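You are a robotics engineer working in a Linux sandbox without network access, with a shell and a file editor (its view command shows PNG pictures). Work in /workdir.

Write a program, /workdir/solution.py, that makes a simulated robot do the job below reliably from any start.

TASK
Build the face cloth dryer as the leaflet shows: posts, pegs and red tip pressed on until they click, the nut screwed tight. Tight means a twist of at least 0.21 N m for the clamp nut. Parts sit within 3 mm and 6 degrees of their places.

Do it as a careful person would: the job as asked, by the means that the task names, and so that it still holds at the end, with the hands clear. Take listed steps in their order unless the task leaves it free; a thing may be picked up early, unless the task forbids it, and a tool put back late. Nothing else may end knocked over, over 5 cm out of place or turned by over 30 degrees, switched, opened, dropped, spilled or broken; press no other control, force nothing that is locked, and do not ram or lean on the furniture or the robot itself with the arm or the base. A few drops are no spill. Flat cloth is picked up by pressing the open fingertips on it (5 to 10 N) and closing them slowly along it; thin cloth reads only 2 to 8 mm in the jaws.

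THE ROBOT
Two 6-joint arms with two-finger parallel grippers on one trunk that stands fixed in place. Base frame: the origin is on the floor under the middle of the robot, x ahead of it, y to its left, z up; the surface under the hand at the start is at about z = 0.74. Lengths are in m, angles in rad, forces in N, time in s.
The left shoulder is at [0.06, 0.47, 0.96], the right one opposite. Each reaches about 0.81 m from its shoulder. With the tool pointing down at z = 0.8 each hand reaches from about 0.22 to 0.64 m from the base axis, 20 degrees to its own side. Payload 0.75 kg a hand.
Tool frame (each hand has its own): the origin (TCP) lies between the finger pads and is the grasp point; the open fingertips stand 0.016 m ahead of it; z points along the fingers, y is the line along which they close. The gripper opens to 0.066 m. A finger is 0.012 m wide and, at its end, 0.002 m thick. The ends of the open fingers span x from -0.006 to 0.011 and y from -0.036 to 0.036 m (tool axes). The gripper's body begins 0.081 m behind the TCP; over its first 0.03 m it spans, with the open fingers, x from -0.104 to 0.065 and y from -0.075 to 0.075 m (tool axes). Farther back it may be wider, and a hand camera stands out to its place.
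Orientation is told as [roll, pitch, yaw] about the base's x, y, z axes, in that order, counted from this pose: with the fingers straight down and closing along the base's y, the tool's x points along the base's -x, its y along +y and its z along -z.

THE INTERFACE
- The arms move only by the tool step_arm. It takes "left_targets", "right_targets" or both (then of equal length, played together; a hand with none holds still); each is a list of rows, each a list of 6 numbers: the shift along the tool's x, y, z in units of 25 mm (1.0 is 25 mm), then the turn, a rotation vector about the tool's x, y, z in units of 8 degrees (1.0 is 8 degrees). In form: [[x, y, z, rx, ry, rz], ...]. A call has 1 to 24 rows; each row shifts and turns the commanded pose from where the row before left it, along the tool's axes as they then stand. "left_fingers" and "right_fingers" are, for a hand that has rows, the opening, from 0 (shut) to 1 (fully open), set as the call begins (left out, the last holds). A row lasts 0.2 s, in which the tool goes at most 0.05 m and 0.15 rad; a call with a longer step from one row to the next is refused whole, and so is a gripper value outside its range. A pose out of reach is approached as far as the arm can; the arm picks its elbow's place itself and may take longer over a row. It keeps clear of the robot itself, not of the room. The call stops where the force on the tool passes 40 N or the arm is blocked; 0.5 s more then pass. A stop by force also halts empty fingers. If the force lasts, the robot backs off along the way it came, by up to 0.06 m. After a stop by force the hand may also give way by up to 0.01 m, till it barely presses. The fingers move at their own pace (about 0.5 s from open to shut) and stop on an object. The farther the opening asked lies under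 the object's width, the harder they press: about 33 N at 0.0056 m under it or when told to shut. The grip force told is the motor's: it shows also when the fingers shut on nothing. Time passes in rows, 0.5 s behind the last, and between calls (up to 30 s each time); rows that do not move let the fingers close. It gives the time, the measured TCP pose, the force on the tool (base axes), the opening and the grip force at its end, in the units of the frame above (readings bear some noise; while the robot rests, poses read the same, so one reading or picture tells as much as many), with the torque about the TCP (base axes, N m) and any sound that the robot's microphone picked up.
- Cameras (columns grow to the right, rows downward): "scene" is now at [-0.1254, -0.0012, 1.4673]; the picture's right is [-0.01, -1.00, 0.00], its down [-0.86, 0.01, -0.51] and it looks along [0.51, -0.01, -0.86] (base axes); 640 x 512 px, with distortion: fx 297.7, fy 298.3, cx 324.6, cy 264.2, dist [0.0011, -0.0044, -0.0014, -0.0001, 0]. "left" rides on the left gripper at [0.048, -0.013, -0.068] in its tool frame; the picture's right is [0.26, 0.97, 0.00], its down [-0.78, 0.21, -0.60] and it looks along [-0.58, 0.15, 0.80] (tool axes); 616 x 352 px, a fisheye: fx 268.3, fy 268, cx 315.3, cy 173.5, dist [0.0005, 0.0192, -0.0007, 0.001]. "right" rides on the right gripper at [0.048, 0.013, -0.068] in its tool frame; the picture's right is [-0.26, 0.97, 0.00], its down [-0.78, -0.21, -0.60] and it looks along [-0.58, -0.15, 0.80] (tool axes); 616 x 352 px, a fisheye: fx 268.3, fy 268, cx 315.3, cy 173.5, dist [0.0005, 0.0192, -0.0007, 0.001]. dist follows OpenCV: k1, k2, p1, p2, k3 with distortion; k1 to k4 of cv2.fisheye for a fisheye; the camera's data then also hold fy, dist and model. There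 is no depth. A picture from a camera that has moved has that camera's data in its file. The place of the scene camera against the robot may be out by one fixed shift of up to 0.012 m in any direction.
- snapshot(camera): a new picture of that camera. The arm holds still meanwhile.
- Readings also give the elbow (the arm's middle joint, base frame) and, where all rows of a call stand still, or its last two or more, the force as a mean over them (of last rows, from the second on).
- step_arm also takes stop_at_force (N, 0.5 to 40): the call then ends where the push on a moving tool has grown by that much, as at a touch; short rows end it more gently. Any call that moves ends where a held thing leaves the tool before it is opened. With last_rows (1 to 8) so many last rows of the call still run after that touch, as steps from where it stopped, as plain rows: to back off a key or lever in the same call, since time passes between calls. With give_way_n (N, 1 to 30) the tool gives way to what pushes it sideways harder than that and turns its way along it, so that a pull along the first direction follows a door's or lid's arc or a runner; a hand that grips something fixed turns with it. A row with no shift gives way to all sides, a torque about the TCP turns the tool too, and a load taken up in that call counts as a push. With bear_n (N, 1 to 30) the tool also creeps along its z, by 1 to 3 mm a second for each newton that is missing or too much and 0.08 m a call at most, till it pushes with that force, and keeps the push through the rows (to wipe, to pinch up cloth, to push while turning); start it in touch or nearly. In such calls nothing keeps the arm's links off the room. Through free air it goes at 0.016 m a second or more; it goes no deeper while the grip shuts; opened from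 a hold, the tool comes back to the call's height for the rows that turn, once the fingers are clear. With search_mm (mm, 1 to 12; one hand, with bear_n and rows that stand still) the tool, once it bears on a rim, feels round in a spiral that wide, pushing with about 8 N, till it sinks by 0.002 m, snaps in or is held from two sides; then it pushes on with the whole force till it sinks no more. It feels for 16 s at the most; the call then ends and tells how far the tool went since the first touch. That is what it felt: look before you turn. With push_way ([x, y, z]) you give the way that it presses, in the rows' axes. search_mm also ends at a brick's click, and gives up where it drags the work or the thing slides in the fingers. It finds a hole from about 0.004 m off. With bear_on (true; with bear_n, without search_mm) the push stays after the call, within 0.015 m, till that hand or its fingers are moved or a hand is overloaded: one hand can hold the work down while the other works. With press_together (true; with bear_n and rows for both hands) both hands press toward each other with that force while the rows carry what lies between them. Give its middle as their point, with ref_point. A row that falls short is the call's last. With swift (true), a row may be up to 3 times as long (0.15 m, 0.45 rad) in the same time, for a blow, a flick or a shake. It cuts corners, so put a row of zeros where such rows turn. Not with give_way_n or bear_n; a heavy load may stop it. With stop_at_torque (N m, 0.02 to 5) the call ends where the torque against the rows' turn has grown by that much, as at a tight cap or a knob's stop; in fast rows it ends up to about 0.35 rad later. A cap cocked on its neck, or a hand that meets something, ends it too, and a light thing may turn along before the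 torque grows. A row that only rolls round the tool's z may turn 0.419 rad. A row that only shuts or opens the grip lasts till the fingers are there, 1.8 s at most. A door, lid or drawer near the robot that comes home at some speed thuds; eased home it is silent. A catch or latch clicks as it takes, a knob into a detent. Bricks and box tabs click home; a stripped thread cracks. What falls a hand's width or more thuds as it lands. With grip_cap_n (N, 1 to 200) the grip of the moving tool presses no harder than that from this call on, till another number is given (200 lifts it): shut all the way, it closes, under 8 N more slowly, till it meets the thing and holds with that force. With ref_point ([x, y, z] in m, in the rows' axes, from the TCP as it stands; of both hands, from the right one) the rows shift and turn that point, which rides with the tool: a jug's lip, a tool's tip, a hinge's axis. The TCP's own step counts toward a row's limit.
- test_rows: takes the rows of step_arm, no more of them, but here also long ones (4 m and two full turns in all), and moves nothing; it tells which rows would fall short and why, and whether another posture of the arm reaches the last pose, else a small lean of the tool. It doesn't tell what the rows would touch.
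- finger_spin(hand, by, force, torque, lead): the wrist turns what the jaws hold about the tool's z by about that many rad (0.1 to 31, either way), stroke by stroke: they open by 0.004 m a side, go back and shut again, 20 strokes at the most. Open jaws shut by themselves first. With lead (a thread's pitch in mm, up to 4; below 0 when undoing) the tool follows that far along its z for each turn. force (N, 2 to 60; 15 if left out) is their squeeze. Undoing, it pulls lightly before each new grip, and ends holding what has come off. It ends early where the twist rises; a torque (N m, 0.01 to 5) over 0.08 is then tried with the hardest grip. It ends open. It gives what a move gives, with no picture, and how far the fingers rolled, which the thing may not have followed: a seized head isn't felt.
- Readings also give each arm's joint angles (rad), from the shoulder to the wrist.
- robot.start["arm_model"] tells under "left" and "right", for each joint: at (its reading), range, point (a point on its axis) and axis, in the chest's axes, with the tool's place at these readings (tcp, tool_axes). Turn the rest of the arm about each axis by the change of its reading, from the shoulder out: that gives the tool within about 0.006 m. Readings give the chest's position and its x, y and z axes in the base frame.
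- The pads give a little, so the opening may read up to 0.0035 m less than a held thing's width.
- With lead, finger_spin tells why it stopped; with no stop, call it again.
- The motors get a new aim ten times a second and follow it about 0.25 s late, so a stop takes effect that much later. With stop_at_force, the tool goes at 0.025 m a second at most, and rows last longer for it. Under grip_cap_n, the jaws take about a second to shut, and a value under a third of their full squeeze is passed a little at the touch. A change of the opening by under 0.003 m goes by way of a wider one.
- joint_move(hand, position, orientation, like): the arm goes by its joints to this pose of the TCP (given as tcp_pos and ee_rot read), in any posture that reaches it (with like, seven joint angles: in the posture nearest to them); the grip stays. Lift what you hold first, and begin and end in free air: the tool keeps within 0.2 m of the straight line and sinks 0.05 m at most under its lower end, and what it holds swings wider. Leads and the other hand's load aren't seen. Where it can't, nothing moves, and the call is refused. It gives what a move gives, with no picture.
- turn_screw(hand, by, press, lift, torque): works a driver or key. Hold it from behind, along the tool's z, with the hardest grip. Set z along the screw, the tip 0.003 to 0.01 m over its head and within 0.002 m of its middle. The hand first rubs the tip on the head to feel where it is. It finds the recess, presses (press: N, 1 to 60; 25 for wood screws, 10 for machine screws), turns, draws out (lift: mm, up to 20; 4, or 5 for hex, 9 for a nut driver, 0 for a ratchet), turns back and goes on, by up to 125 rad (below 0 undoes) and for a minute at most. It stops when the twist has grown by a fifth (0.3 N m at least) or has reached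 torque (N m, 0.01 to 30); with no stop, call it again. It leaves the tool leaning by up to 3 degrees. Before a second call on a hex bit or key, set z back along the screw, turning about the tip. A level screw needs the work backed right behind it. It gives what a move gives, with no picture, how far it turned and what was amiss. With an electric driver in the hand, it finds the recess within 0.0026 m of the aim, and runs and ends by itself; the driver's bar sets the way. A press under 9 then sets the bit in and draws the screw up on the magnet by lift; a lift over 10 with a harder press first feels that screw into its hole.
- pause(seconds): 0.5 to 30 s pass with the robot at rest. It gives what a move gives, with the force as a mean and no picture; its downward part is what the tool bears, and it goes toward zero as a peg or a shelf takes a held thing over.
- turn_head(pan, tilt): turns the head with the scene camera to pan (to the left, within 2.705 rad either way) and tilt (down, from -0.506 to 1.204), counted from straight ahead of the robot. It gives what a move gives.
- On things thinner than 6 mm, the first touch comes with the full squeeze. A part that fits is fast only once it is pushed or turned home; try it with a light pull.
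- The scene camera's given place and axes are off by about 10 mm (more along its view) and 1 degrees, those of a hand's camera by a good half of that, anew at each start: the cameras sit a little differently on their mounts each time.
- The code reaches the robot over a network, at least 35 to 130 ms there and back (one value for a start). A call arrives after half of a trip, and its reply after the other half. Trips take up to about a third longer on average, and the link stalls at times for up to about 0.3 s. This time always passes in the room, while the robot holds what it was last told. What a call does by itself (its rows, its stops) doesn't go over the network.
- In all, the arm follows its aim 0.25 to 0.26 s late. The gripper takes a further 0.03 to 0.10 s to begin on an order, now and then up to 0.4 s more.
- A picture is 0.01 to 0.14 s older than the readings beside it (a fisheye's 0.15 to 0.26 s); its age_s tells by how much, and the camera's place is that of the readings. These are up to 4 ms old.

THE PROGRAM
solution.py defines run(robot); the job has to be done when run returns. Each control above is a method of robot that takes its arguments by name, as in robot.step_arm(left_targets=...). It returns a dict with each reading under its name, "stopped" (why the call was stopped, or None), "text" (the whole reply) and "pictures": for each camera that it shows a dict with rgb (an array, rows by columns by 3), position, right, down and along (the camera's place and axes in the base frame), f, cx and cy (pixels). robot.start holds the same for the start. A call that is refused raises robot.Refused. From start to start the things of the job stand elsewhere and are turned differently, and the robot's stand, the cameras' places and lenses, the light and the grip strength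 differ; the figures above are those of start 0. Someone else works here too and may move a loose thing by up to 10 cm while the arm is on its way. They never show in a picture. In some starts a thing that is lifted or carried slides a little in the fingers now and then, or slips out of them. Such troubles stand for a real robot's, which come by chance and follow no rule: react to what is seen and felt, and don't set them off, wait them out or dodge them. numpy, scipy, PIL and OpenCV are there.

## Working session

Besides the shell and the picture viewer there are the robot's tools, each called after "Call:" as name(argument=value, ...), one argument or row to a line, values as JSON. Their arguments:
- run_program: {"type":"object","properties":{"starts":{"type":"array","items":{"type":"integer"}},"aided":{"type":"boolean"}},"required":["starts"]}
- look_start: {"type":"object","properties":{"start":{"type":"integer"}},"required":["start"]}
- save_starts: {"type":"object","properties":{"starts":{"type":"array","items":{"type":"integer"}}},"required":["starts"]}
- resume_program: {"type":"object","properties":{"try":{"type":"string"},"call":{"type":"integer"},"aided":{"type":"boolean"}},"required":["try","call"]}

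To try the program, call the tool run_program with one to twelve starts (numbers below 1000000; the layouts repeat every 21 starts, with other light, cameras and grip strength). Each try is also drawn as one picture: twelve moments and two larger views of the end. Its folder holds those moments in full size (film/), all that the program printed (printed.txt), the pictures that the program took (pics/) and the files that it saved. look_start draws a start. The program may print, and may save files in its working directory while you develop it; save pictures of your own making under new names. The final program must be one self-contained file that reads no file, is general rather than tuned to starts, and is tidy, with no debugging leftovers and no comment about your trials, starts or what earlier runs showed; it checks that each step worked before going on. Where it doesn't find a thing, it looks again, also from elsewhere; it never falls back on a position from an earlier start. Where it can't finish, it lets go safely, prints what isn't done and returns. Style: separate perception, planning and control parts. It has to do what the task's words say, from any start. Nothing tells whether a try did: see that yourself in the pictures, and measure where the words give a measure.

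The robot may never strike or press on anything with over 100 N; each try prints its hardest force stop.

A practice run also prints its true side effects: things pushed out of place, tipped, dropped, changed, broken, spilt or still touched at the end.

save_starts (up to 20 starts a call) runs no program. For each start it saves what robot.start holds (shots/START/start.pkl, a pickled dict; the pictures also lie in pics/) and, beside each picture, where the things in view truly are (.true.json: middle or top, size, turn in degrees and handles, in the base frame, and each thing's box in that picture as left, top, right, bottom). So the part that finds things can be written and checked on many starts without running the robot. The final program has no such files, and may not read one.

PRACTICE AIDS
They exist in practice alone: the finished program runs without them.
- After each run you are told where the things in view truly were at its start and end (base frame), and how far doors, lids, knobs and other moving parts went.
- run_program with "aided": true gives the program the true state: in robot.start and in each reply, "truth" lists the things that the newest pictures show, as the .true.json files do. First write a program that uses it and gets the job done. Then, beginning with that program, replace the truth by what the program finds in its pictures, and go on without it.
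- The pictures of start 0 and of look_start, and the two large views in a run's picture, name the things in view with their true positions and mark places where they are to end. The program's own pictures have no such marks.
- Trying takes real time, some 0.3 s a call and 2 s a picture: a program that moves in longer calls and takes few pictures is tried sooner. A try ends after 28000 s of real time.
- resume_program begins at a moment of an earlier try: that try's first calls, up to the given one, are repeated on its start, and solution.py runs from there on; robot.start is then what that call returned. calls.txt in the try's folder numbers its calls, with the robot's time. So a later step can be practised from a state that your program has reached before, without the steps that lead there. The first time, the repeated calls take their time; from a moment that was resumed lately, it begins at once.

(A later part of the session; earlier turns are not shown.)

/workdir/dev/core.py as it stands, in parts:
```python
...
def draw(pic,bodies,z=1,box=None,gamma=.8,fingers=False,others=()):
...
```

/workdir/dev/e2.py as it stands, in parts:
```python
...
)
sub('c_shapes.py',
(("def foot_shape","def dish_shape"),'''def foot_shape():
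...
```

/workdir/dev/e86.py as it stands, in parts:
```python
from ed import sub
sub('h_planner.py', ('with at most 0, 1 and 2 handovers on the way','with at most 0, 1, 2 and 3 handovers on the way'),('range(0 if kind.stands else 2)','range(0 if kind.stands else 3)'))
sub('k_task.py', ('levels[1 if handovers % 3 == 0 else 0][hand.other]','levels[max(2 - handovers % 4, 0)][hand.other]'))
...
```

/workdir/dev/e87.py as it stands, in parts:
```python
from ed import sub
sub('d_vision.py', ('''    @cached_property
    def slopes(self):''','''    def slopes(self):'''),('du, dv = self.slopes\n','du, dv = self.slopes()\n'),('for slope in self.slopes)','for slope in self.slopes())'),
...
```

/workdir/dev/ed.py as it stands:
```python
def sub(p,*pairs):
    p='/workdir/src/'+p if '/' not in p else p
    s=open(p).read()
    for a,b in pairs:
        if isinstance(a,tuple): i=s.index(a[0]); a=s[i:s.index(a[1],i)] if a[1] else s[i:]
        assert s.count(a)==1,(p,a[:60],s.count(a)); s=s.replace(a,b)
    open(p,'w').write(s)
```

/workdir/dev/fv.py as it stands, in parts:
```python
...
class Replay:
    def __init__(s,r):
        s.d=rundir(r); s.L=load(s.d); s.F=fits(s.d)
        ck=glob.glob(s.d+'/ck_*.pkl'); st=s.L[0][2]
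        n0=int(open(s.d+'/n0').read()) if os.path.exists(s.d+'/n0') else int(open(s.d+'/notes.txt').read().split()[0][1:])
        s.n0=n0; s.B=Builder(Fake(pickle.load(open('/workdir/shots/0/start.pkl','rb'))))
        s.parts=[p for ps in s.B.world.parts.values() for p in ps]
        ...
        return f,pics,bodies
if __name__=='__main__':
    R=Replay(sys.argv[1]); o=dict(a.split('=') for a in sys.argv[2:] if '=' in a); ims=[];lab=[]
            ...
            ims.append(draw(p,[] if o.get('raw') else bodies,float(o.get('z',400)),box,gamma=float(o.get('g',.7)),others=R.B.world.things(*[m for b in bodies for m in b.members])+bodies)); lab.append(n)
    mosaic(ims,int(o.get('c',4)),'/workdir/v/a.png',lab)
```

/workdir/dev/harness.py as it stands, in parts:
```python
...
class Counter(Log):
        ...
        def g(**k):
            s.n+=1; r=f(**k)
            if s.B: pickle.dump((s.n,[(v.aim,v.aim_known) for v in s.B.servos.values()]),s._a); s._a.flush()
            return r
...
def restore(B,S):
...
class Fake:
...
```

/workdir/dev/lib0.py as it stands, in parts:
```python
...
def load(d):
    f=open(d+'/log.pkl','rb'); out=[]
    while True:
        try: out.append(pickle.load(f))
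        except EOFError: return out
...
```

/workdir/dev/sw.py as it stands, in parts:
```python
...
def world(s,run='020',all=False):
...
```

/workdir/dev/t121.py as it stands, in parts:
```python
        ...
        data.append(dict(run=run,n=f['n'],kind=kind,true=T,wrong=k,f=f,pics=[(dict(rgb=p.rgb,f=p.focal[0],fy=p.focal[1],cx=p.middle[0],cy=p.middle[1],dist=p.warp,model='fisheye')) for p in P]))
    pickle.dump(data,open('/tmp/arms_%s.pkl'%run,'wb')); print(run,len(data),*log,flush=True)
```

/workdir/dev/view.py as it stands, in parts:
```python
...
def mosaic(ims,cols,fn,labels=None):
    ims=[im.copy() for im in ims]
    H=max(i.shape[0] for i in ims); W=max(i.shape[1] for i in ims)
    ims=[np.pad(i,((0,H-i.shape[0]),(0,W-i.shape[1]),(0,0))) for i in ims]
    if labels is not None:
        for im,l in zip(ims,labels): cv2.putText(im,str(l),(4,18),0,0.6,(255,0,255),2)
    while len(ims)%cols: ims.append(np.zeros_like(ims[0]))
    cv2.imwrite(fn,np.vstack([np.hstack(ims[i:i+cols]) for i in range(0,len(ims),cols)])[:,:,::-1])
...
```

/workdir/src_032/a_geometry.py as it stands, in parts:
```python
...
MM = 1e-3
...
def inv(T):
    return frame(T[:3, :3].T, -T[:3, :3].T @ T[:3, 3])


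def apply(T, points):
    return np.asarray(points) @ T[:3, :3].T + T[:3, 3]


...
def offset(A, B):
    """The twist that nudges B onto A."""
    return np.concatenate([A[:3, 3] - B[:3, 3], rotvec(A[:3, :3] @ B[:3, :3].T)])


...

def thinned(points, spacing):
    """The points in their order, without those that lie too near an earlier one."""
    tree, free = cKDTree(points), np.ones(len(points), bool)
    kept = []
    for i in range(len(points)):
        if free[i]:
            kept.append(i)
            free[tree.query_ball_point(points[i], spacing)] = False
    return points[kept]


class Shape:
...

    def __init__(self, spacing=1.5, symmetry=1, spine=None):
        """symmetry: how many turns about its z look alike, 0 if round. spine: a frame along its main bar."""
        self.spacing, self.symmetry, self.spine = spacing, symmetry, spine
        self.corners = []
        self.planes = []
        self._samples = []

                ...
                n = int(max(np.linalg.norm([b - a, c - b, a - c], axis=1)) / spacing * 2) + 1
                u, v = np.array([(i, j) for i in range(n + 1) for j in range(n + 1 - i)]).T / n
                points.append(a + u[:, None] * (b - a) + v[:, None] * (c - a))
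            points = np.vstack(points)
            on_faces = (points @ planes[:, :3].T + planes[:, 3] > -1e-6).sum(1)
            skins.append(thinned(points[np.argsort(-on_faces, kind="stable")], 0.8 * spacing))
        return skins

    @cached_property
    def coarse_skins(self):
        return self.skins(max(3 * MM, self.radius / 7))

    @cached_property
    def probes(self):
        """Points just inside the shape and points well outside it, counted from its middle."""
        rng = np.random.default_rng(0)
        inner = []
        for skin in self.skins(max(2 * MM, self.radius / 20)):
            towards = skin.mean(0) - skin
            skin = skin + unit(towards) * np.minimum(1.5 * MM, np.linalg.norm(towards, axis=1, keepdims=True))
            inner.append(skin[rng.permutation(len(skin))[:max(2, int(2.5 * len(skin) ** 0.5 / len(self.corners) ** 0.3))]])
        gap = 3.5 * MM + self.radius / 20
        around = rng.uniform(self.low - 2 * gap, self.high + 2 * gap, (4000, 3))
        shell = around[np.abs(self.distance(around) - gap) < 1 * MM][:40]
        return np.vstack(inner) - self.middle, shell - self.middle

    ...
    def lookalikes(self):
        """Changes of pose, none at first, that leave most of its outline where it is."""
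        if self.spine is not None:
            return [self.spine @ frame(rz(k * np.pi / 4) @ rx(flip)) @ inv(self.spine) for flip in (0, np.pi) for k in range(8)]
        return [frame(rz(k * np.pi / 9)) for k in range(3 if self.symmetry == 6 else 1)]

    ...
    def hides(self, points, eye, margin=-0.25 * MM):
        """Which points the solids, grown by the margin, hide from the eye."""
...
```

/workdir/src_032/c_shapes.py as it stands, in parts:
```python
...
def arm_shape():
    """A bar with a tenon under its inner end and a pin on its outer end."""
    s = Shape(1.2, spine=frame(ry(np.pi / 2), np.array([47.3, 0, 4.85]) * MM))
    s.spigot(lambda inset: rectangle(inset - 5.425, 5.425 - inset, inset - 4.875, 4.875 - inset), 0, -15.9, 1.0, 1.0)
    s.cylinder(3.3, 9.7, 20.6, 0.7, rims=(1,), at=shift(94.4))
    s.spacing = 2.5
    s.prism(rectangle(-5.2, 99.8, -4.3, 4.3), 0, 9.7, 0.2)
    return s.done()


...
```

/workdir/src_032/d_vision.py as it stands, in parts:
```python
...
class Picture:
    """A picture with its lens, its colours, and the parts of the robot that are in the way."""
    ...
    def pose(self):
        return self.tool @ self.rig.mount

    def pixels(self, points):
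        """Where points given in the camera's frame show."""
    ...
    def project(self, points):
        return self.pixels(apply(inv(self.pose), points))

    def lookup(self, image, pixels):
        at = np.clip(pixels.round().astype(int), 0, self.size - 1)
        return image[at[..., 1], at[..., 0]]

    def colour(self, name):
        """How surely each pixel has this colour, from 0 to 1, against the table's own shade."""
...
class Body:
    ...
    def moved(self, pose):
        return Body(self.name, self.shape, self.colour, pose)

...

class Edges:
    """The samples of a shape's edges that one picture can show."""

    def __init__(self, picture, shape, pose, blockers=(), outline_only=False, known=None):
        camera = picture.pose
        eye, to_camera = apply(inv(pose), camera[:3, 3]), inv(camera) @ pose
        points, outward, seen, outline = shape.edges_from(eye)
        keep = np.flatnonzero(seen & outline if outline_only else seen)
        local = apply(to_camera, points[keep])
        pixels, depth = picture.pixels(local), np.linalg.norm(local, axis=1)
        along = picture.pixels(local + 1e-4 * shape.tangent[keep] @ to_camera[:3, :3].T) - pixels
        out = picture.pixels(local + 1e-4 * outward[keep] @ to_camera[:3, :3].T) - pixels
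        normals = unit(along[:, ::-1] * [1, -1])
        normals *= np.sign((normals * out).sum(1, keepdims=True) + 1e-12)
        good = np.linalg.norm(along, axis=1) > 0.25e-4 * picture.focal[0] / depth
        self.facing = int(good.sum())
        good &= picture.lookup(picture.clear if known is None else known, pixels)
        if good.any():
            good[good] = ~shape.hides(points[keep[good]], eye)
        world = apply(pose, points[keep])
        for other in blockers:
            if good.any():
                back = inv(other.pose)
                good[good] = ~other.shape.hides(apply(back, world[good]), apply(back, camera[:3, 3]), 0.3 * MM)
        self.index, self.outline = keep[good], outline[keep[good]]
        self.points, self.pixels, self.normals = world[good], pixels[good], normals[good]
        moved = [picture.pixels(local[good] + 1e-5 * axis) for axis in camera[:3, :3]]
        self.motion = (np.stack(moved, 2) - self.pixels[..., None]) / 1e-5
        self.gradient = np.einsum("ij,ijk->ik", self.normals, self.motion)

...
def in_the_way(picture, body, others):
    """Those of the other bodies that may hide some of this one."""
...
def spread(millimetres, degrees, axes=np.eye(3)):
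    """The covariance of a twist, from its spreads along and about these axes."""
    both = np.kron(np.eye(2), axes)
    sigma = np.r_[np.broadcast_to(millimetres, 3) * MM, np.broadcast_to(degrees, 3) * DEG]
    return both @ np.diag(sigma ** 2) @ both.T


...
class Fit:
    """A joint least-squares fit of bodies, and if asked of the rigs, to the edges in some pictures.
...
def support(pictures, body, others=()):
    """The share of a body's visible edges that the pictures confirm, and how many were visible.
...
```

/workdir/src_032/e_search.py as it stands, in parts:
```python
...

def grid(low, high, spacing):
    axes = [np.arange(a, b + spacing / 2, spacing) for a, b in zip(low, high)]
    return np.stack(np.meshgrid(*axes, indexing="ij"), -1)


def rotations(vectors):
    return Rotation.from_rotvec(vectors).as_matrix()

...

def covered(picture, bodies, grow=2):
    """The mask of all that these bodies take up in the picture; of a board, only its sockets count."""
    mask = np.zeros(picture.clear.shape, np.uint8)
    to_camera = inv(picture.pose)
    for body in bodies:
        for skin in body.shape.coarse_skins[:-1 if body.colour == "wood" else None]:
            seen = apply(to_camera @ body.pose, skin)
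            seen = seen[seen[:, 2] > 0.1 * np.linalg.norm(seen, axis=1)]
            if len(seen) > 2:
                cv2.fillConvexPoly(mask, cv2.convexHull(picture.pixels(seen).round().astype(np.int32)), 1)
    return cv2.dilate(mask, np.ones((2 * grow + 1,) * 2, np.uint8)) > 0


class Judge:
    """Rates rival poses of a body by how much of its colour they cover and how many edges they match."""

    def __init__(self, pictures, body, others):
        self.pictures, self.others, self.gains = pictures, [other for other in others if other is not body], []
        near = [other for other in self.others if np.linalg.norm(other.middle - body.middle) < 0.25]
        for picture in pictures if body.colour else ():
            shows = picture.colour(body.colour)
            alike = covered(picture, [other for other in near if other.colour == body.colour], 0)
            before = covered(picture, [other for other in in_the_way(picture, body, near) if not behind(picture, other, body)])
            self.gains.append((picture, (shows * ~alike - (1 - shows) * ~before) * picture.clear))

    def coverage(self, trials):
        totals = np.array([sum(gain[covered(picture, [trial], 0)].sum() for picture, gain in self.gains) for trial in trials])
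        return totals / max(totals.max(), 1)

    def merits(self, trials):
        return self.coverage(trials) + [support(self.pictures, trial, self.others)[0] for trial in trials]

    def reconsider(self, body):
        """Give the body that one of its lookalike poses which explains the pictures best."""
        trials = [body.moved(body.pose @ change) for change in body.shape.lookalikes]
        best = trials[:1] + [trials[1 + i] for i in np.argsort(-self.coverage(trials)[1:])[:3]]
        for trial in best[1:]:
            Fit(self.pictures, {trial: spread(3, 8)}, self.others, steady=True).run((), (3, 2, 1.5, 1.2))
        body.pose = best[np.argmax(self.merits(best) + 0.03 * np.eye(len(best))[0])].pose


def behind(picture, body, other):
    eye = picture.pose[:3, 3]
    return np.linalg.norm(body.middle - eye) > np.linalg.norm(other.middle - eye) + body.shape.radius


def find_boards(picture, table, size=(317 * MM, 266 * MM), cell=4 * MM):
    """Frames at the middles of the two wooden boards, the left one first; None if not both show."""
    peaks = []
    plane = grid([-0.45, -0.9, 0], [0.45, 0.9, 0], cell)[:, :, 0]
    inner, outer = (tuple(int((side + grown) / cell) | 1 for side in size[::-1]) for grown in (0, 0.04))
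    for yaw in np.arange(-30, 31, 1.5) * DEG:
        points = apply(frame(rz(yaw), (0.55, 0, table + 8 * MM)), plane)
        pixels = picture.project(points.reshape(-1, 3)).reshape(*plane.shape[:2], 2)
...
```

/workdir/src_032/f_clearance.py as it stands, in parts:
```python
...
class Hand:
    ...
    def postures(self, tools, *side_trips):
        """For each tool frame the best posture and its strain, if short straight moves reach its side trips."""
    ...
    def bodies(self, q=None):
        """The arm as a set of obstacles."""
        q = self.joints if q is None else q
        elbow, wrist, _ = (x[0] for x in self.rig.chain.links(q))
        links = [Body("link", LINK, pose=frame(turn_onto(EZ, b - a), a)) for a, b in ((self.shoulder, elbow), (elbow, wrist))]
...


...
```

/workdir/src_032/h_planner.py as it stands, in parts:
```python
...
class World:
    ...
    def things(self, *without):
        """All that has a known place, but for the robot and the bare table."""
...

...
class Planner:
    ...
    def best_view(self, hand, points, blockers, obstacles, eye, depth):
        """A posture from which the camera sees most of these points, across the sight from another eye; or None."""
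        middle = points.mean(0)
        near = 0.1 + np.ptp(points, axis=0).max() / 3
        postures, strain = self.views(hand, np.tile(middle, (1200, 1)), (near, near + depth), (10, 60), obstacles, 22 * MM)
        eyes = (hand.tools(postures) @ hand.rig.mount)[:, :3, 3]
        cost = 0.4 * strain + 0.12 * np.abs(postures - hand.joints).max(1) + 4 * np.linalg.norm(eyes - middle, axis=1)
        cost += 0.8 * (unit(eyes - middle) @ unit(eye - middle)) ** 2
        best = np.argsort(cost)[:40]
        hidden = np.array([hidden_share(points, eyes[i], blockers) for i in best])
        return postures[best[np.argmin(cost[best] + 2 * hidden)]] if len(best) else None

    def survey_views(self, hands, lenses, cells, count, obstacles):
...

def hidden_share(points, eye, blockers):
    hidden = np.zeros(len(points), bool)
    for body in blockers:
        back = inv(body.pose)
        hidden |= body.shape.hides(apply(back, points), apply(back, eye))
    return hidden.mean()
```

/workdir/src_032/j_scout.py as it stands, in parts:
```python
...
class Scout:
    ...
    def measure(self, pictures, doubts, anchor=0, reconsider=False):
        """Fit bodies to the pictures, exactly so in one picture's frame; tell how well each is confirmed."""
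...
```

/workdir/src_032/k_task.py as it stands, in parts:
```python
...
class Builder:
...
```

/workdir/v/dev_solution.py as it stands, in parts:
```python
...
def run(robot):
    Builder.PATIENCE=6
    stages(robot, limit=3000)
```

```bash
cd /workdir/dev; cat > t122.py <<'EOF'
"""arm judge bench, stage 1: refit all lookalikes -> /tmp/trials_RUN.pkl"""
from fv import *
B=Builder(Fake(pickle.load(open('/workdir/shots/0/start.pkl','rb')))); parts=[p for ps in B.world.parts.values() for p in ps]
def entry(e,when='after'):
    f=e['f']; restore(B,f[when]); H=B.world.hands; pics=[]
    for d,(h,q,op,jit) in zip(e['pics'],f['pics']):
        p=Picture(d,H[h].rig,q,op,H[h].other.bodies())
        if when=='after': p.jitter=jit
        pics.append(p)
    body=parts[next(i for i in f['doubts'] if parts[i].name=='arm')]
    return pics,body,B.world.things(body)
if __name__=='__main__':
  for fn in sys.argv[1:]:
    out=[]; t=time.time()
    for e in pickle.load(open(fn,'rb')):
        pics,body,others=entry(e); body.pose=e['true']; J=Judge(pics,body,others); rows=[]
        for k,ch in enumerate(body.shape.lookalikes):
            tr=body.moved(e['true']@ch); raw=sum(g[covered(p,[tr],0)].sum() for p,g in J.gains)
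            if k%2==0: Fit(pics,{tr:spread(3,8)},others,steady=True).run((),(3,2,1.5,1.2))
            rows.append((tr.pose,raw,sum(g[covered(p,[tr],0)].sum() for p,g in J.gains),support(pics,tr,others)[0] if k%2==0 else 0))
        out.append(rows)
    pickle.dump(out,open(fn.replace('arms_','trials_'),'wb')); print(fn,len(out),'%.0f'%(time.time()-t),flush=True)
EOF
ls /tmp/arms_*.pkl | wc -l; ls /tmp/arms_*.pkl | xargs -n 10 -P 2 python t122.py
```

```text
19
/tmp/arms_032_start43.pkl 11 2
/tmp/arms_031_start16.pkl 16 3
/tmp/arms_032_start44.pkl 20 4
/tmp/arms_031_start17.pkl 16 3
/tmp/arms_032_start45.pkl 19 4
/tmp/arms_031_start18.pkl 22 4
/tmp/arms_032_start46.pkl 22 4
/tmp/arms_031_start19.pkl 18 3
/tmp/arms_031_start22.pkl 18 3
/tmp/arms_032_start47.pkl 23 5
/tmp/arms_031_start33.pkl 18 4
/tmp/arms_032_start48.pkl 14 3
/tmp/arms_031_start34.pkl 15 3
/tmp/arms_032_start49.pkl 24 5
/tmp/arms_031_start35.pkl 18 3
/tmp/arms_032_start54.pkl 16 3
/tmp/arms_031_start36.pkl 12 2
/tmp/arms_032_start40.pkl 9 2
/tmp/arms_032_start57.pkl 23 4
```

```bash
cd /workdir/dev; cat > t123.py <<'EOF'
"""arm judge bench, stage 2"""
from t122 import *
sh=B.world.parts['arm'][0].shape
def limb_points(shape):
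    pts=grid(shape.low+.75*MM,shape.high,1.5*MM).reshape(-1,3); P=[];A=[];I=[]
    for j,sl in enumerate((slice(0,2),slice(2,3))):
        ins=np.any([(pts@pl[:,:3].T+pl[:,3]).max(1)<0 for pl in shape.planes[sl]],0); n=ins.sum()
        P.append(pts[ins]); A.append(np.full(n,(n*1.5**3)**(2/3)/n)); I.append(np.full(n,j))
    return np.vstack(P),np.concatenate(A),np.concatenate(I)
LP,LA,LI=limb_points(sh)
def trunk(p,tr,grow):
    m=np.zeros(p.clear.shape,np.uint8); seen=apply(inv(p.pose)@tr.pose,tr.shape.coarse_skins[-1]); seen=seen[seen[:,2]>.1*np.linalg.norm(seen,axis=1)]
    if len(seen)>2: cv2.fillConvexPoly(m,cv2.convexHull(p.pixels(seen).round().astype(np.int32)),1)
    return cv2.dilate(m,np.ones((2*grow+1,)*2,np.uint8))>0
def evidence(pics,body,others,poses):
    out=np.zeros((len(poses),len(pics),2,2))
    for j,p in enumerate(pics):
        shows=p.colour('teal'); alike=covered(p,[o for o in others if o.colour=='teal'],2); eye=p.pose[:3,3]; bl=in_the_way(p,body,others)
        for k,T in enumerate(poses):
            tr=body.moved(T); w=apply(T,LP); px=p.project(w); ok=p.lookup(p.clear&~trunk(p,tr,1),px)
            for o in bl:
                b=inv(o.pose); ok[ok]=~o.shape.hides(apply(b,w[ok]),apply(b,eye),1*MM) if ok.any() else []
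            s=p.lookup(shows,px)
            for l in (0,1):
                m=ok&(LI==l); out[k,j,l]=(LA[m]@(s*~p.lookup(alike,px))[m],LA[m]@(1-s)[m])
    return out
if __name__=='__main__':
    print(len(LP),LA[LI==0].sum(),LA[LI==1].sum()); res=[]
    for fn in sorted(glob.glob('/tmp/arms_*.pkl')):
        for e,rows in zip(pickle.load(open(fn,'rb')),pickle.load(open(fn.replace('arms_','trials_'),'rb'))):
            pics,body,others=entry(e); body.pose=e['true']
            res.append(dict(run=e['run'],n=e['n'],kind=e['kind'],wrong=e['wrong'],rows=rows,fit=evidence(pics,body,others,[r[0] for r in rows[::2]]),raw=evidence(pics,body,others,[e['true']@c for c in sh.lookalikes[::2]])))
    pickle.dump(res,open('/tmp/ev.pkl','wb'))
EOF
time python t123.py; cat > t124.py <<'EOF'
import pickle,numpy as np
res=pickle.load(open('/tmp/ev.pkl','rb')); np.set_printoptions(linewidth=200,suppress=True,precision=2)
for r in res:
    rows=r['rows'][::2]; cov=np.array([x[2] for x in rows]); sup=np.array([x[3] for x in rows]); old=cov/max(cov.max(),1)+sup
    ev=(r['fit'][...,0]-r['fit'][...,1]).sum((1,2)); raw=(r['raw'][...,0]-r['raw'][...,1]).sum((1,2))
    r.update(old=old,ev=ev,rawv=raw,sup=sup)
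    mo=old[0]-old[1:].max(); me=ev[0]-ev[1:].max()
    if mo<.05 or me<30: print(r['run'][:3],r['run'][9:],r['kind'][0],r['n'],'w',r['wrong'],'old %.2f k%d'%(mo,old[1:].argmax()+1),'ev %.0f'%me,ev.round().astype(int),'raw %.0f'%(raw[0]-raw[1:].max()))
print(len(res))
EOF
python t124.py
```

```text
574 134.46538566515238 52.279071602073316
031 16 j 518 w 0 old 0.15 k6 ev 14 [  13 -131  -28 -142  -23 -145   -1 -145] raw 13
031 16 m 859 w 0 old 0.12 k6 ev 7 [  -3 -176  -10 -184  -23 -230  -25 -165] raw 7
031 16 l 418 w 0 old -0.02 k6 ev 42 [  87  -52 -122    0  -45    0   45   -7] raw 44
031 16 m 647 w 0 old 0.11 k6 ev 9 [   9 -233 -131 -241  -56  -90    0  -97] raw 10
031 17 j 489 w 0 old -0.08 k7 ev 24 [ 64 -33 -42 -13  -8   0  39  -8] raw 23
031 17 m 475 w 0 old 0.05 k5 ev 22 [  20 -119 -137 -122  -44  -45   -2  -45] raw 33
031 18 m 564 w 0 old 0.23 k6 ev 6 [  37 -138 -223 -185 -164 -238   31 -152] raw 6
031 18 l 333 w 0 old 0.00 k6 ev 0 [   0 -117  -36 -117   -2  -45    0  -45] raw 0
031 18 m 504 w 0 old 0.23 k6 ev 19 [  18 -226 -137 -234  -40  -87    0  -82] raw 19
031 18 m 490 w 6 old -0.20 k6 ev 0 [  16 -239  -95 -225  -42  -85   15  -90] raw 4
031 18 m 481 w 7 old -0.05 k7 ev 2 [   2 -231 -122 -244  -42  -91    0  -85] raw 3
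031 18 m 467 w 0 old 0.14 k6 ev 10 [   8 -103 -113 -163 -106 -163   -2 -120] raw 14
031 18 m 635 w 0 old 0.13 k7 ev 12 [  14 -248 -103 -242  -44  -89    2 -108] raw 11
031 19 j 544 w 0 old 0.04 k6 ev 61 [  96  -73 -159  -49  -94   -1   35   -9] raw 60
031 19 l 532 w 0 old 0.07 k6 ev 0 [   0 -113  -88 -107  -20  -37    0  -45] raw 0
031 19 j 471 w 0 old 0.01 k5 ev 99 [  98 -138  -87  -30 -114    0  -46 -197] raw 90
031 19 l 457 w 0 old 0.17 k2 ev 6 [   6 -167    0 -167    0 -161  -15 -167] raw 8
031 22 m 458 w 0 old 0.06 k6 ev 0 [   0  -89  -32 -115    0  -73   -1  -12] raw 1
031 22 l 446 w 0 old 0.02 k1 ev 40 [ 41   0 -36   0 -59 -13  -9   1] raw 41
031 22 m 412 w 0 old 0.02 k6 ev 1 [   0 -122  -31 -121    0  -72   -2  -45] raw 1
031 22 m 570 w 0 old 0.07 k7 ev 28 [   3 -240 -118 -239  -68 -105  -25  -94] raw 27
031 33 l 732 w 0 old 0.03 k6 ev 54 [  98  -46 -122    0  -57    0   45   -6] raw 57
031 33 m 931 w 0 old 0.06 k6 ev -0 [   0 -235 -140 -241  -62  -92    0  -91] raw -0
031 33 m 912 w 0 old 0.17 k1 ev 23 [   5  -46 -113 -157 -102 -160  -17 -123] raw 21
031 33 l 845 w 0 old 0.06 k6 ev 7 [ -12 -375 -152 -378  -38 -226  -19 -224] raw 16
031 33 l 842 w 0 old 0.05 k6 ev 8 [ -12 -257 -116 -265  -39 -188  -20 -184] raw 1
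031 33 l 840 w 6 old -0.29 k6 ev -7 [  -7 -121  -51 -120   -1  -45    0  -44] raw -7
031 34 l 339 w 0 old 0.16 k4 ev 6 [   1 -167  -13 -164   -6 -167   -5 -163] raw 2
031 34 j 533 w 0 old 0.04 k5 ev 83 [ 127  -19  -71  -25 -116    0   44  -18] raw 90
031 34 l 303 w 0 old 0.24 k4 ev 4 [   4 -167  -18 -166    0 -144  -32 -164] raw 1
031 35 j 413 w 0 old -0.21 k5 ev 37 [ 79 -49 -37  -2  -7   0  42  -1] raw 34
031 35 m 396 w 0 old 0.07 k6 ev 4 [   3 -122  -28 -129   -1  -87   -2  -45] raw 4
031 35 m 547 w 0 old -0.00 k6 ev 0 [   0 -122  -30 -141    0 -112    0  -45] raw 1
031 35 j 657 w 0 old -0.20 k7 ev 20 [ 18 -36 -53 -80 -11 -21 -17  -2] raw 20
031 36 m 556 w 0 old 0.17 k4 ev 18 [   7 -233 -147 -244  -34  -90  -11  -86] raw 15
031 36 j 471 w 0 old -0.01 k5 ev 25 [ 25 -20 -25  -3 -75   0 -12 -50] raw 15
031 36 l 456 w 0 old 0.28 k4 ev 30 [  30 -161   -9 -164    0 -163  -32 -143] raw 24
032 40 l 442 w 0 old 0.12 k4 ev 9 [   9 -158   -5 -161    0 -167  -47 -155] raw 8
032 40 j 489 w 0 old 0.04 k7 ev 112 [111 -21 -52 -22 -69  -1  -8 -10] raw 113
032 40 l 475 w 0 old -0.02 k6 ev 0 [   0 -117  -63 -117   -9  -45    0  -42] raw 0
032 40 j 574 w 0 old 0.20 k5 ev 15 [  14  -59 -136 -114 -138  -38   -1  -76] raw 14
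032 43 m 531 w 0 old 0.04 k6 ev 1 [   0 -111  -29 -121   -1  -92   -2  -37] raw 1
032 44 m 708 w 0 old 0.13 k6 ev 3 [   5  -67  -74 -167  -63 -166    2 -125] raw 3
032 44 j 321 w 0 old 0.22 k6 ev 26 [  44 -116  -85  -75  -56  -60   18 -128] raw 24
032 44 l 365 w 0 old -0.02 k7 ev 28 [  28    0  -45  -26 -116  -89  -19    0] raw 28
032 44 m 538 w 0 old 0.20 k4 ev 26 [  26 -166   -1 -122    0  -78  -36 -160] raw 26
032 44 l 624 w 0 old 0.02 k5 ev 34 [  34    0  -45    0 -122    0  -33  -26] raw 34
032 45 m 406 w 0 old 0.05 k6 ev 0 [   0 -128  -23 -143   -1  -96    0 -103] raw 0
032 45 m 401 w 0 old 0.15 k4 ev 9 [  81 -177   -2 -174    0 -198   71 -197] raw 22
032 45 m 500 w 0 old 0.02 k6 ev 41 [   8 -235 -111 -237  -78 -124  -33 -114] raw 42
032 45 m 484 w 0 old 0.27 k6 ev 28 [  88 -144 -242 -187 -162 -241   60 -164] raw 27
032 46 m 474 w 0 old 0.11 k5 ev 8 [   0 -231 -161 -244 -109  -91   -8  -86] raw 7
032 46 m 461 w 0 old 0.03 k6 ev 15 [  11 -173 -171 -134 -116 -134   -4 -158] raw 13
032 46 j 723 w 0 old -0.01 k5 ev -7 [ -6 -72  -2 -33 -49   0   1 -14] raw -7
032 46 m 707 w 0 old -0.00 k6 ev 34 [  11 -235 -113 -236  -53  -87  -24  -89] raw 31
032 46 m 617 w 0 old 0.04 k4 ev 19 [  19 -112    0 -122    0  -46   -1  -43] raw 20
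032 46 l 603 w 0 old 0.03 k7 ev 32 [  32    0  -45   -4 -122  -42  -15    0] raw 32
032 46 m 544 w 0 old 0.04 k3 ev 69 [  39 -220 -197  -42 -223 -189  -30 -204] raw 53
032 46 m 522 w 1 old -0.35 k3 ev -155 [ -36 -188 -126  120 -206   33  -54 -247] raw -153
032 46 l 511 w 1 old -0.45 k3 ev -109 [  19 -152  -15  128  -75   15    0 -140] raw -108
032 46 j 350 w 0 old -0.03 k5 ev 57 [  96    0 -164  -70 -159  -14   39  -13] raw 57
032 47 l 292 w 0 old 0.04 k6 ev 42 [  86  -51 -122   -1  -45    0   45   -4] raw 43
032 47 m 430 w 0 old 0.17 k4 ev 8 [  32 -167    0 -169    0 -164   24 -164] raw 18
032 47 l 550 w 0 old 0.21 k6 ev 30 [  -4 -452 -139 -448  -33 -377  -86 -370] raw 29
032 47 l 548 w 0 old 0.15 k4 ev 26 [   3 -449 -152 -452  -23 -379  -61 -370] raw 26
032 47 l 534 w 6 old 0.05 k6 ev 0 [   0 -115  -95 -122  -29  -45    0  -45] raw 0
032 47 j 487 w 0 old 0.18 k4 ev 20 [  30  -30  -16 -134   -4 -127   10    0] raw 24
032 48 l 492 w 0 old 0.11 k6 ev 0 [   0 -161  -66 -130   -9 -166    0 -165] raw 0
032 48 m 457 w 0 old 0.09 k2 ev 5 [   5 -166   -6 -152    0 -143  -88 -159] raw 5
032 48 l 714 w 0 old 0.04 k6 ev 0 [   0 -122  -23 -121    0  -45    0  -45] raw 0
032 48 l 266 w 0 old -0.03 k4 ev 5 [   5 -167  -35 -167    0 -167  -17 -166] raw 3
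032 49 j 603 w 0 old 0.02 k5 ev 90 [ 119  -98   -1  -10    0   -1   28 -121] raw 85
032 49 m 578 w 0 old 0.10 k7 ev 26 [  26  -99    0 -137    0 -112   -3  -32] raw 26
032 49 m 564 w 7 old 0.01 k7 ev 1 [   2 -114    0  -24    0  -86    1  -44] raw -0
032 49 m 654 w 0 old 0.19 k6 ev 22 [  37 -130 -138 -145 -118 -167   15 -163] raw 24
032 49 m 480 w 0 old 0.04 k6 ev 5 [   6  -93    0 -189   -2 -233    1 -108] raw 5
032 49 m 474 w 0 old 0.03 k4 ev -7 [  -7 -164    0 -138    0 -125  -40 -159] raw -7
032 49 m 468 w 4 old 0.02 k4 ev 8 [   8 -138    0 -182    0 -226   -5  -93] raw 8
032 49 j 434 w 0 old 0.16 k6 ev 24 [  57 -170  -95   32  -31   16   16  -53] raw 20
032 54 m 659 w 0 old 0.06 k2 ev 25 [  25 -105    0 -167   -7 -194  -10  -35] raw 29
032 54 l 643 w 0 old 0.03 k7 ev 43 [  44    0  -45    0 -122  -33  -16    0] raw 44
032 54 l 611 w 0 old 0.16 k4 ev 16 [  16 -166    0 -167    0 -166  -30 -162] raw 14
032 54 j 574 w 0 old -0.01 k6 ev 23 [  41 -172  -94    8  -66   18   16  -53] raw 27
032 57 j 460 w 0 old 0.02 k4 ev 62 [104 -36   0  -8   0   0  42  -3] raw 68
032 57 l 448 w 0 old 0.16 k4 ev 5 [  -2 -157  -14 -166   -7 -167  -51 -152] raw -1
032 57 m 740 w 0 old 0.12 k6 ev 8 [  10 -246 -106 -238  -32  -90    2 -102] raw -0
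032 57 m 607 w 0 old -0.11 k5 ev 114 [ 194  -25 -234   -2  -88    0   79   -8] raw 113
032 57 m 597 w 1 old -0.27 k3 ev 69 [  73  -24 -113    0 -145  -16    3  -15] raw 73
032 57 m 592 w 1 old 0.01 k6 ev 74 [  85  -87 -100    0 -134    2   11  -31] raw 88
032 57 l 578 w 6 old -0.17 k6 ev 0 [   0 -118    0 -116    0  -39    0  -45] raw 0
032 57 l 566 w 6 old -0.00 k6 ev 0 [   0 -122    0 -115    0  -45    0  -45] raw 0
032 57 l 479 w 6 old -0.33 k6 ev 0 [   0 -122    0 -122    0  -45    0  -45] raw 0
032 57 l 444 w 0 old -0.08 k6 ev 0 [   0 -113  -19  -55    0  -25    0  -43] raw 0
334
real	0m24.477s
user	0m24.341s
sys	0m0.108s
```

```bash
cd /workdir/dev; cat > t125.py <<'EOF'
from t122 import *
ims=[];lab=[]
for a in sys.argv[1:]:
    run,n,ks=a.split(':'); es=pickle.load(open('/tmp/arms_%s.pkl'%run,'rb')); T=pickle.load(open('/tmp/trials_%s.pkl'%run,'rb'))
    i=[e['n'] for e in es].index(int(n)); pics,body,others=entry(es[i])
    for p in pics:
        for k in ks:
            ims.append(draw(p,[body.moved(T[i][2*int(k)][0])],480,None,gamma=.7,others=others)); lab.append(a+' k'+k)
mosaic(ims,2,'/workdir/v/a.png',lab)
EOF
python t125.py 032_start57:479:06 032_start57:578:06 031_start33:840:06 032_start46:511:03
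```

```text
(no output)
```

View /workdir/v/a.png

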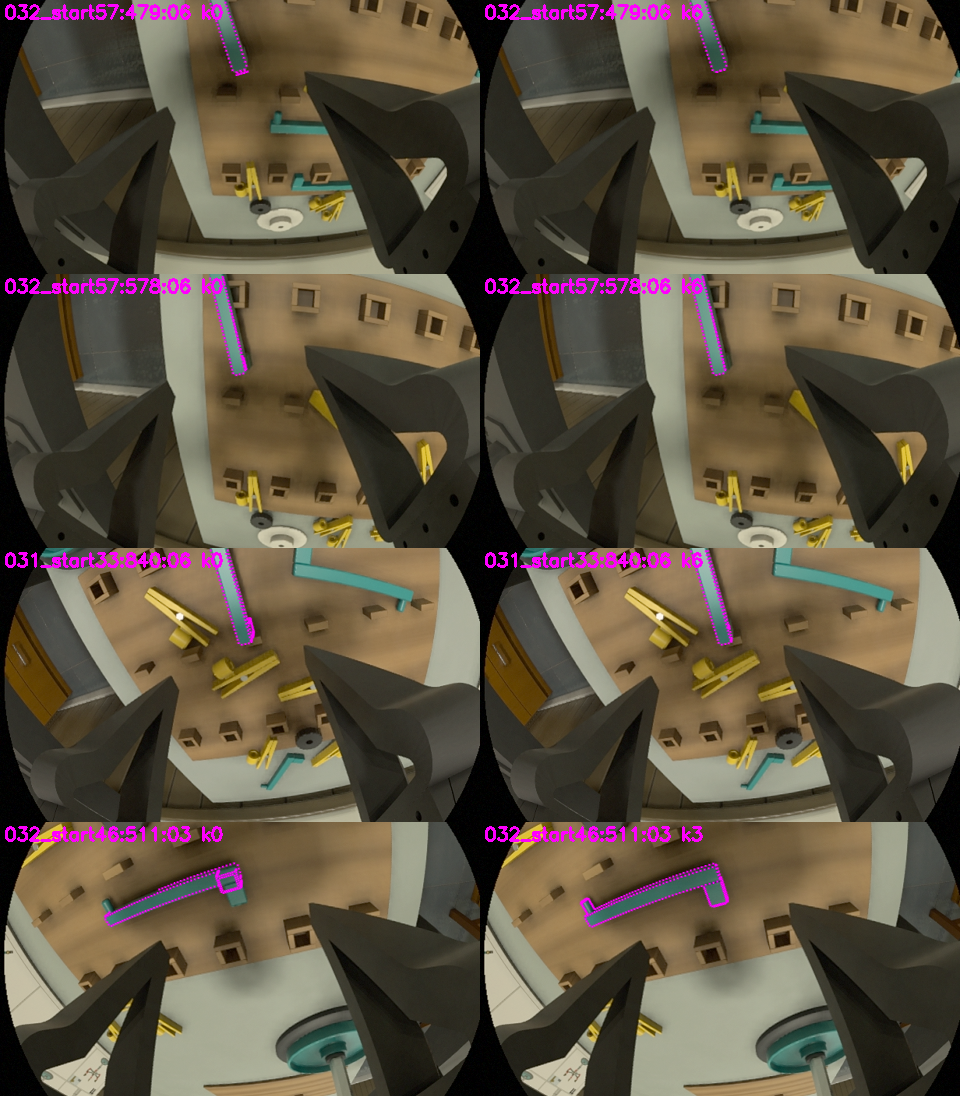

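```bash
cd /workdir/dev; python - <<'EOF'
import re,glob
for name in ('peg','arm'):
    tot=0; sw=[]
    for f in sorted(glob.glob('/workdir/runs/03[12]_*/notes.txt')):
        for l in open(f):
            m=re.search(r'\[(\d+) .*(look|meet) %s ([\d.]+) \[(.*)\]'%name,l)
            if m:
                v=[float(x) for x in m.group(4).split()]; tot+=1
                if sum(x*x for x in v[3:])**.5>35: sw.append((f.split('/')[3][:3]+'_'+f.split('/')[3][9:],m.group(1),m.group(2),m.group(3),int(sum(x*x for x in v[3:])**.5)))
    print(name,tot,len(sw)); print(*sw,sep='\n')
EOF
```

```text
peg 239 4
('031_35', '905', 'look', '0.16', 46)
('032_48', '993', 'look', '0.73', 177)
('032_49', '1440', 'look', '0.27', 45)
('032_57', '1032', 'look', '0.22', 178)
arm 313 38
('031_16', '416', 'look', '0.69', 174)
('031_16', '796', 'look', '0.90', 95)
('031_16', '818', 'look', '0.92', 93)
('031_18', '481', 'meet', '0.58', 178)
('031_18', '490', 'meet', '0.58', 84)
('031_18', '497', 'meet', '0.62', 177)
('031_33', '696', 'look', '0.80', 178)
('031_33', '804', 'look', '0.51', 176)
('031_33', '820', 'look', '0.81', 176)
('031_33', '840', 'look', '0.82', 179)
('031_33', '842', 'look', '0.51', 179)
('032_43', '411', 'meet', '0.90', 180)
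('032_44', '46', 'look', '0.72', 179)
('032_44', '340', 'look', '0.57', 179)
('032_44', '437', 'meet', '0.63', 179)
('032_44', '447', 'meet', '0.64', 179)
('032_44', '453', 'meet', '0.70', 178)
('032_44', '594', 'look', '0.65', 179)
('032_45', '283', 'look', '0.76', 177)
('032_45', '359', 'look', '0.95', 172)
('032_45', '362', 'look', '0.74', 178)
('032_45', '401', 'meet', '0.47', 175)
('032_45', '444', 'look', '0.23', 176)
('032_46', '536', 'meet', '0.20', 90)
('032_46', '544', 'meet', '0.49', 57)
('032_47', '508', 'look', '1.00', 173)
('032_47', '511', 'look', '0.69', 176)
('032_47', '534', 'look', '0.95', 173)
('032_47', '537', 'look', '0.58', 174)
('032_49', '468', 'meet', '0.62', 178)
('032_49', '474', 'meet', '0.67', 179)
('032_49', '564', 'meet', '0.66', 179)
('032_49', '571', 'meet', '0.65', 179)
('032_54', '488', 'look', '0.90', 174)
('032_54', '593', 'look', '0.55', 174)
('032_57', '479', 'look', '0.87', 159)
('032_57', '592', 'meet', '0.50', 170)
('032_57', '607', 'meet', '0.61', 88)
```

```bash
cd /workdir/dev; grep -n "hidden_share" ../src/*.py; python - <<'EOF'
from ed import sub
sub('a_geometry.py',
('''    def __init__(self, spacing=1.5, symmetry=1, spine=None):
        """symmetry: how many turns about its z look alike, 0 if round. spine: a frame along its main bar."""
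        self.spacing, self.symmetry, self.spine = spacing, symmetry, spine
''','''    def __init__(self, spacing=1.5, symmetry=1, spine=None, limbed=False):
        """symmetry: how many turns about its z look alike, 0 if round. spine: a frame along its main bar.

        limbed: its last solid is that bar, and only the others tell which way round it lies.
        """
        self.spacing, self.symmetry, self.spine, self.limbed = spacing, symmetry, spine, limbed
'''),
('''    @cached_property
    def rests(self):
''','''    @cached_property
    def limbs(self):
        """Points all through its solids but the last, and the area in mm² that each stands for in a picture."""
        points = grid(self.low + 0.75 * MM, self.high, 1.5 * MM).reshape(-1, 3)
        limbs = [points[(points @ planes[:, :3].T + planes[:, 3] < 0).all(1)] for planes in self.planes[:-1]]
        return np.vstack(limbs), np.array([1.5 ** 2 / len(limb) ** (1 / 3) for limb in limbs for _ in limb])

    @cached_property
    def rests(self):
'''),
('''def thinned(points, spacing):
''','''def grid(low, high, spacing):
    axes = [np.arange(a, b + spacing / 2, spacing) for a, b in zip(low, high)]
    return np.stack(np.meshgrid(*axes, indexing="ij"), -1)


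def thinned(points, spacing):
'''))
sub('c_shapes.py',('np.array([47.3, 0, 4.85]) * MM))','np.array([47.3, 0, 4.85]) * MM), limbed=True)'))
sub('h_planner.py',('''def hidden_share(points, eye, blockers):
    hidden = np.zeros(len(points), bool)
    for body in blockers:
        back = inv(body.pose)
        hidden |= body.shape.hides(apply(back, points), apply(back, eye))
    return hidden.mean()
''',''),
('''        hidden = np.array([hidden_share(points, eyes[i], blockers) for i in best])
        return postures[best[np.argmin(cost[best] + 2 * hidden)]] if len(best) else None
''','''        unseen = np.array([hidden(points, eyes[i], blockers).mean() for i in best])
        return postures[best[np.argmin(cost[best] + 2 * unseen)]] if len(best) else None
'''))
sub('d_vision.py',('''class Edges:
''','''def hidden(points, eye, blockers, margin=-0.25 * MM):
    """Which points these bodies, grown by the margin, hide from the eye."""
    behind = np.zeros(len(points), bool)
    for body in blockers:
        if not behind.all():
            back = inv(body.pose)
            behind[~behind] = body.shape.hides(apply(back, points[~behind]), apply(back, eye), margin)
    return behind


class Edges:
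'''),
('''        for other in blockers:
            if good.any():
                back = inv(other.pose)
                good[good] = ~other.shape.hides(apply(back, world[good]), apply(back, camera[:3, 3]), 0.3 * MM)
''','''        good[good] = ~hidden(world[good], camera[:3, 3], blockers, 0.3 * MM)
'''))
sub('e_search.py',('''def grid(low, high, spacing):
    axes = [np.arange(a, b + spacing / 2, spacing) for a, b in zip(low, high)]
    return np.stack(np.meshgrid(*axes, indexing="ij"), -1)


''',''),
('''def covered(picture, bodies, grow=2):
    """The mask of all that these bodies take up in the picture; of a board, only its sockets count."""
''','''def covered(picture, bodies, grow=2, first=0):
    """The mask of all that these bodies take up in the picture, from their first solid on; of a board, only its sockets count."""
'''),
('coarse_skins[:-1 if body.colour','coarse_skins[first:-1 if body.colour'),
(('class Judge:','def behind(picture'),'''class Judge:
    """Rates rival poses of a body by how much of its colour they cover and how many edges they match."""

    PLAIN_AREA = 18

    def __init__(self, pictures, body, others):
        self.pictures, self.others, self.gains = pictures, [other for other in others if other is not body], []
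        near = [other for other in self.others if np.linalg.norm(other.middle - body.middle) < 0.25]
        for picture in pictures if body.colour else ():
            shows, blockers = picture.colour(body.colour), in_the_way(picture, body, near)
            own = shows * ~covered(picture, [other for other in self.others if other.colour == body.colour], 0) * picture.clear
            before = covered(picture, [other for other in blockers if not behind(picture, other, body)])
            self.gains.append((picture, own, (1 - shows) * picture.clear, before, blockers))

    def coverage(self, trials):
        totals = np.zeros(len(trials))
        for picture, own, foreign, before, _ in self.gains:
            gain = own - foreign * ~before
            totals += [gain[covered(picture, [trial], 0)].sum() for trial in trials]
        return totals / max(totals.max(), 1)

    def limb_area(self, trial):
        """The area in mm² over which the limbs show beside the bar, less that over which they should and do not."""
        points, total = apply(trial.pose, trial.shape.limbs[0]), 0
        for picture, own, foreign, _, blockers in self.gains:
            pixels = picture.project(points)
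            seen = ~picture.lookup(covered(picture, [trial], 1, -1), pixels) & ~hidden(points, picture.pose[:3, 3], blockers, MM)
            total += trial.shape.limbs[1] * seen @ (picture.lookup(own, pixels) - picture.lookup(foreign, pixels))
        return total

    def merits(self, trials):
        return self.coverage(trials) + [support(self.pictures, trial, self.others)[0] for trial in trials]

    def reconsider(self, body, bias=1):
        """Give the body another of its lookalike poses if that explains the pictures plainly better."""
        def areas(rivals):
            return np.array([self.limb_area(rival) for rival in rivals])

        rough, fine, plain = (areas, areas, self.PLAIN_AREA) if body.shape.limbed else (self.coverage, self.merits, 0.03)
        trials = [body.moved(body.pose @ change) for change in body.shape.lookalikes]
        best = trials[:1] + [trials[1 + i] for i in np.argsort(-rough(trials)[1:])[:3]]
        for trial in best[1:]:
            Fit(self.pictures, {trial: spread(3, 8)}, self.others, steady=True).run((), (3, 2, 1.5, 1.2))
        body.pose = best[np.argmax(fine(best) + bias * plain * np.eye(len(best))[0])].pose


'''))
EOF
cat > t126.py <<'EOF'
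"""end to end: measure(reconsider) from the true lookalike and from wrong ones"""
from t122 import *
sh=B.world.parts['arm'][0].shape; LK=sh.lookalikes[::2]
def nearest(D): return max(range(8),key=lambda k:np.trace(LK[k][:3,:3].T@D[:3,:3]))
for fn in sys.argv[1:]:
    c={}; 
    for e in pickle.load(open(fn,'rb')):
        if e['run']=='032_start46' and e['n'] in (511,522): continue
        f=e['f']; res=[]
        for k in (0,4,6):
            pics,body,others=entry(e,'before'); i=parts.index(body)
            body.pose=body.pose@LK[nearest(inv(body.pose)@e['true'])]@LK[k]
            if e['kind']=='joint':
                pics,body,others=entry(e); body.pose=e['true']@LK[k]; B.scout.measure(pics,{body:f['doubts'][i]}); Judge(pics,body,others).reconsider(body)
            else: B.scout.measure(pics,{body:f['doubts'][i]},**f['k'])
            o=offset(body.pose,e['true']); ok=np.linalg.norm(o[3:])<.35; res.append(ok); c.setdefault((e['kind'],k),[]).append(ok)
            if k==0 and not ok: print('FALSE',e['run'],e['kind'],e['n'],fmt(o),flush=True)
        if e['kind']=='joint' and not all(res[1:]): print('  joint not recovered',e['run'],e['n'],res,flush=True)
    pickle.dump(c,open(fn.replace('arms_','e2e_'),'wb'))
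EOF
time (ls /tmp/arms_*.pkl | xargs -n 10 -P 2 python t126.py); python - <<'EOF'
import pickle,glob
c={}
for f in glob.glob('/tmp/e2e_*.pkl'):
    for k,v in pickle.load(open(f,'rb')).items(): c.setdefault(k,[]).extend(v)
for k in sorted(c): print(k,sum(c[k]),len(c[k]))
EOF
```

```text
../src/h_planner.py:396:        hidden = np.array([hidden_share(points, eyes[i], blockers) for i in best])
../src/h_planner.py:468:def hidden_share(points, eye, blockers):
  joint not recovered 031_start16 518 [np.True_, np.True_, np.False_]
  joint not recovered 032_start43 608 [np.True_, np.True_, np.False_]
  joint not recovered 032_start44 321 [np.True_, np.True_, np.False_]
  joint not recovered 032_start46 723 [np.True_, np.False_, np.False_]
  joint not recovered 031_start19 610 [np.True_, np.True_, np.False_]
  joint not recovered 031_start19 760 [np.True_, np.True_, np.False_]
  joint not recovered 031_start19 544 [np.True_, np.False_, np.False_]
  joint not recovered 031_start19 663 [np.True_, np.True_, np.False_]
  joint not recovered 032_start47 487 [np.True_, np.True_, np.False_]
  joint not recovered 032_start48 518 [np.True_, np.True_, np.False_]
  joint not recovered 032_start48 724 [np.True_, np.True_, np.False_]
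  joint not recovered 031_start33 711 [np.True_, np.True_, np.False_]
  joint not recovered 032_start49 680 [np.True_, np.True_, np.False_]
  joint not recovered 032_start49 524 [np.True_, np.True_, np.False_]
  joint not recovered 031_start35 657 [np.True_, np.True_, np.False_]
  joint not recovered 032_start54 759 [np.True_, np.True_, np.False_]
  joint not recovered 031_start36 625 [np.True_, np.True_, np.False_]
  joint not recovered 032_start57 684 [np.True_, np.True_, np.False_]
  joint not recovered 032_start40 489 [np.True_, np.True_, np.False_]
  joint not recovered 032_start40 574 [np.True_, np.True_, np.False_]
('joint', 0) 108 108
('joint', 4) 106 108
('joint', 6) 88 108
('look', 0) 117 117
('look', 4) 94 117
('look', 6) 99 117
('meet', 0) 107 107
('meet', 4) 71 107
('meet', 6) 67 107
real	2m24.888s
user	4m30.142s
sys	0m2.239s
```

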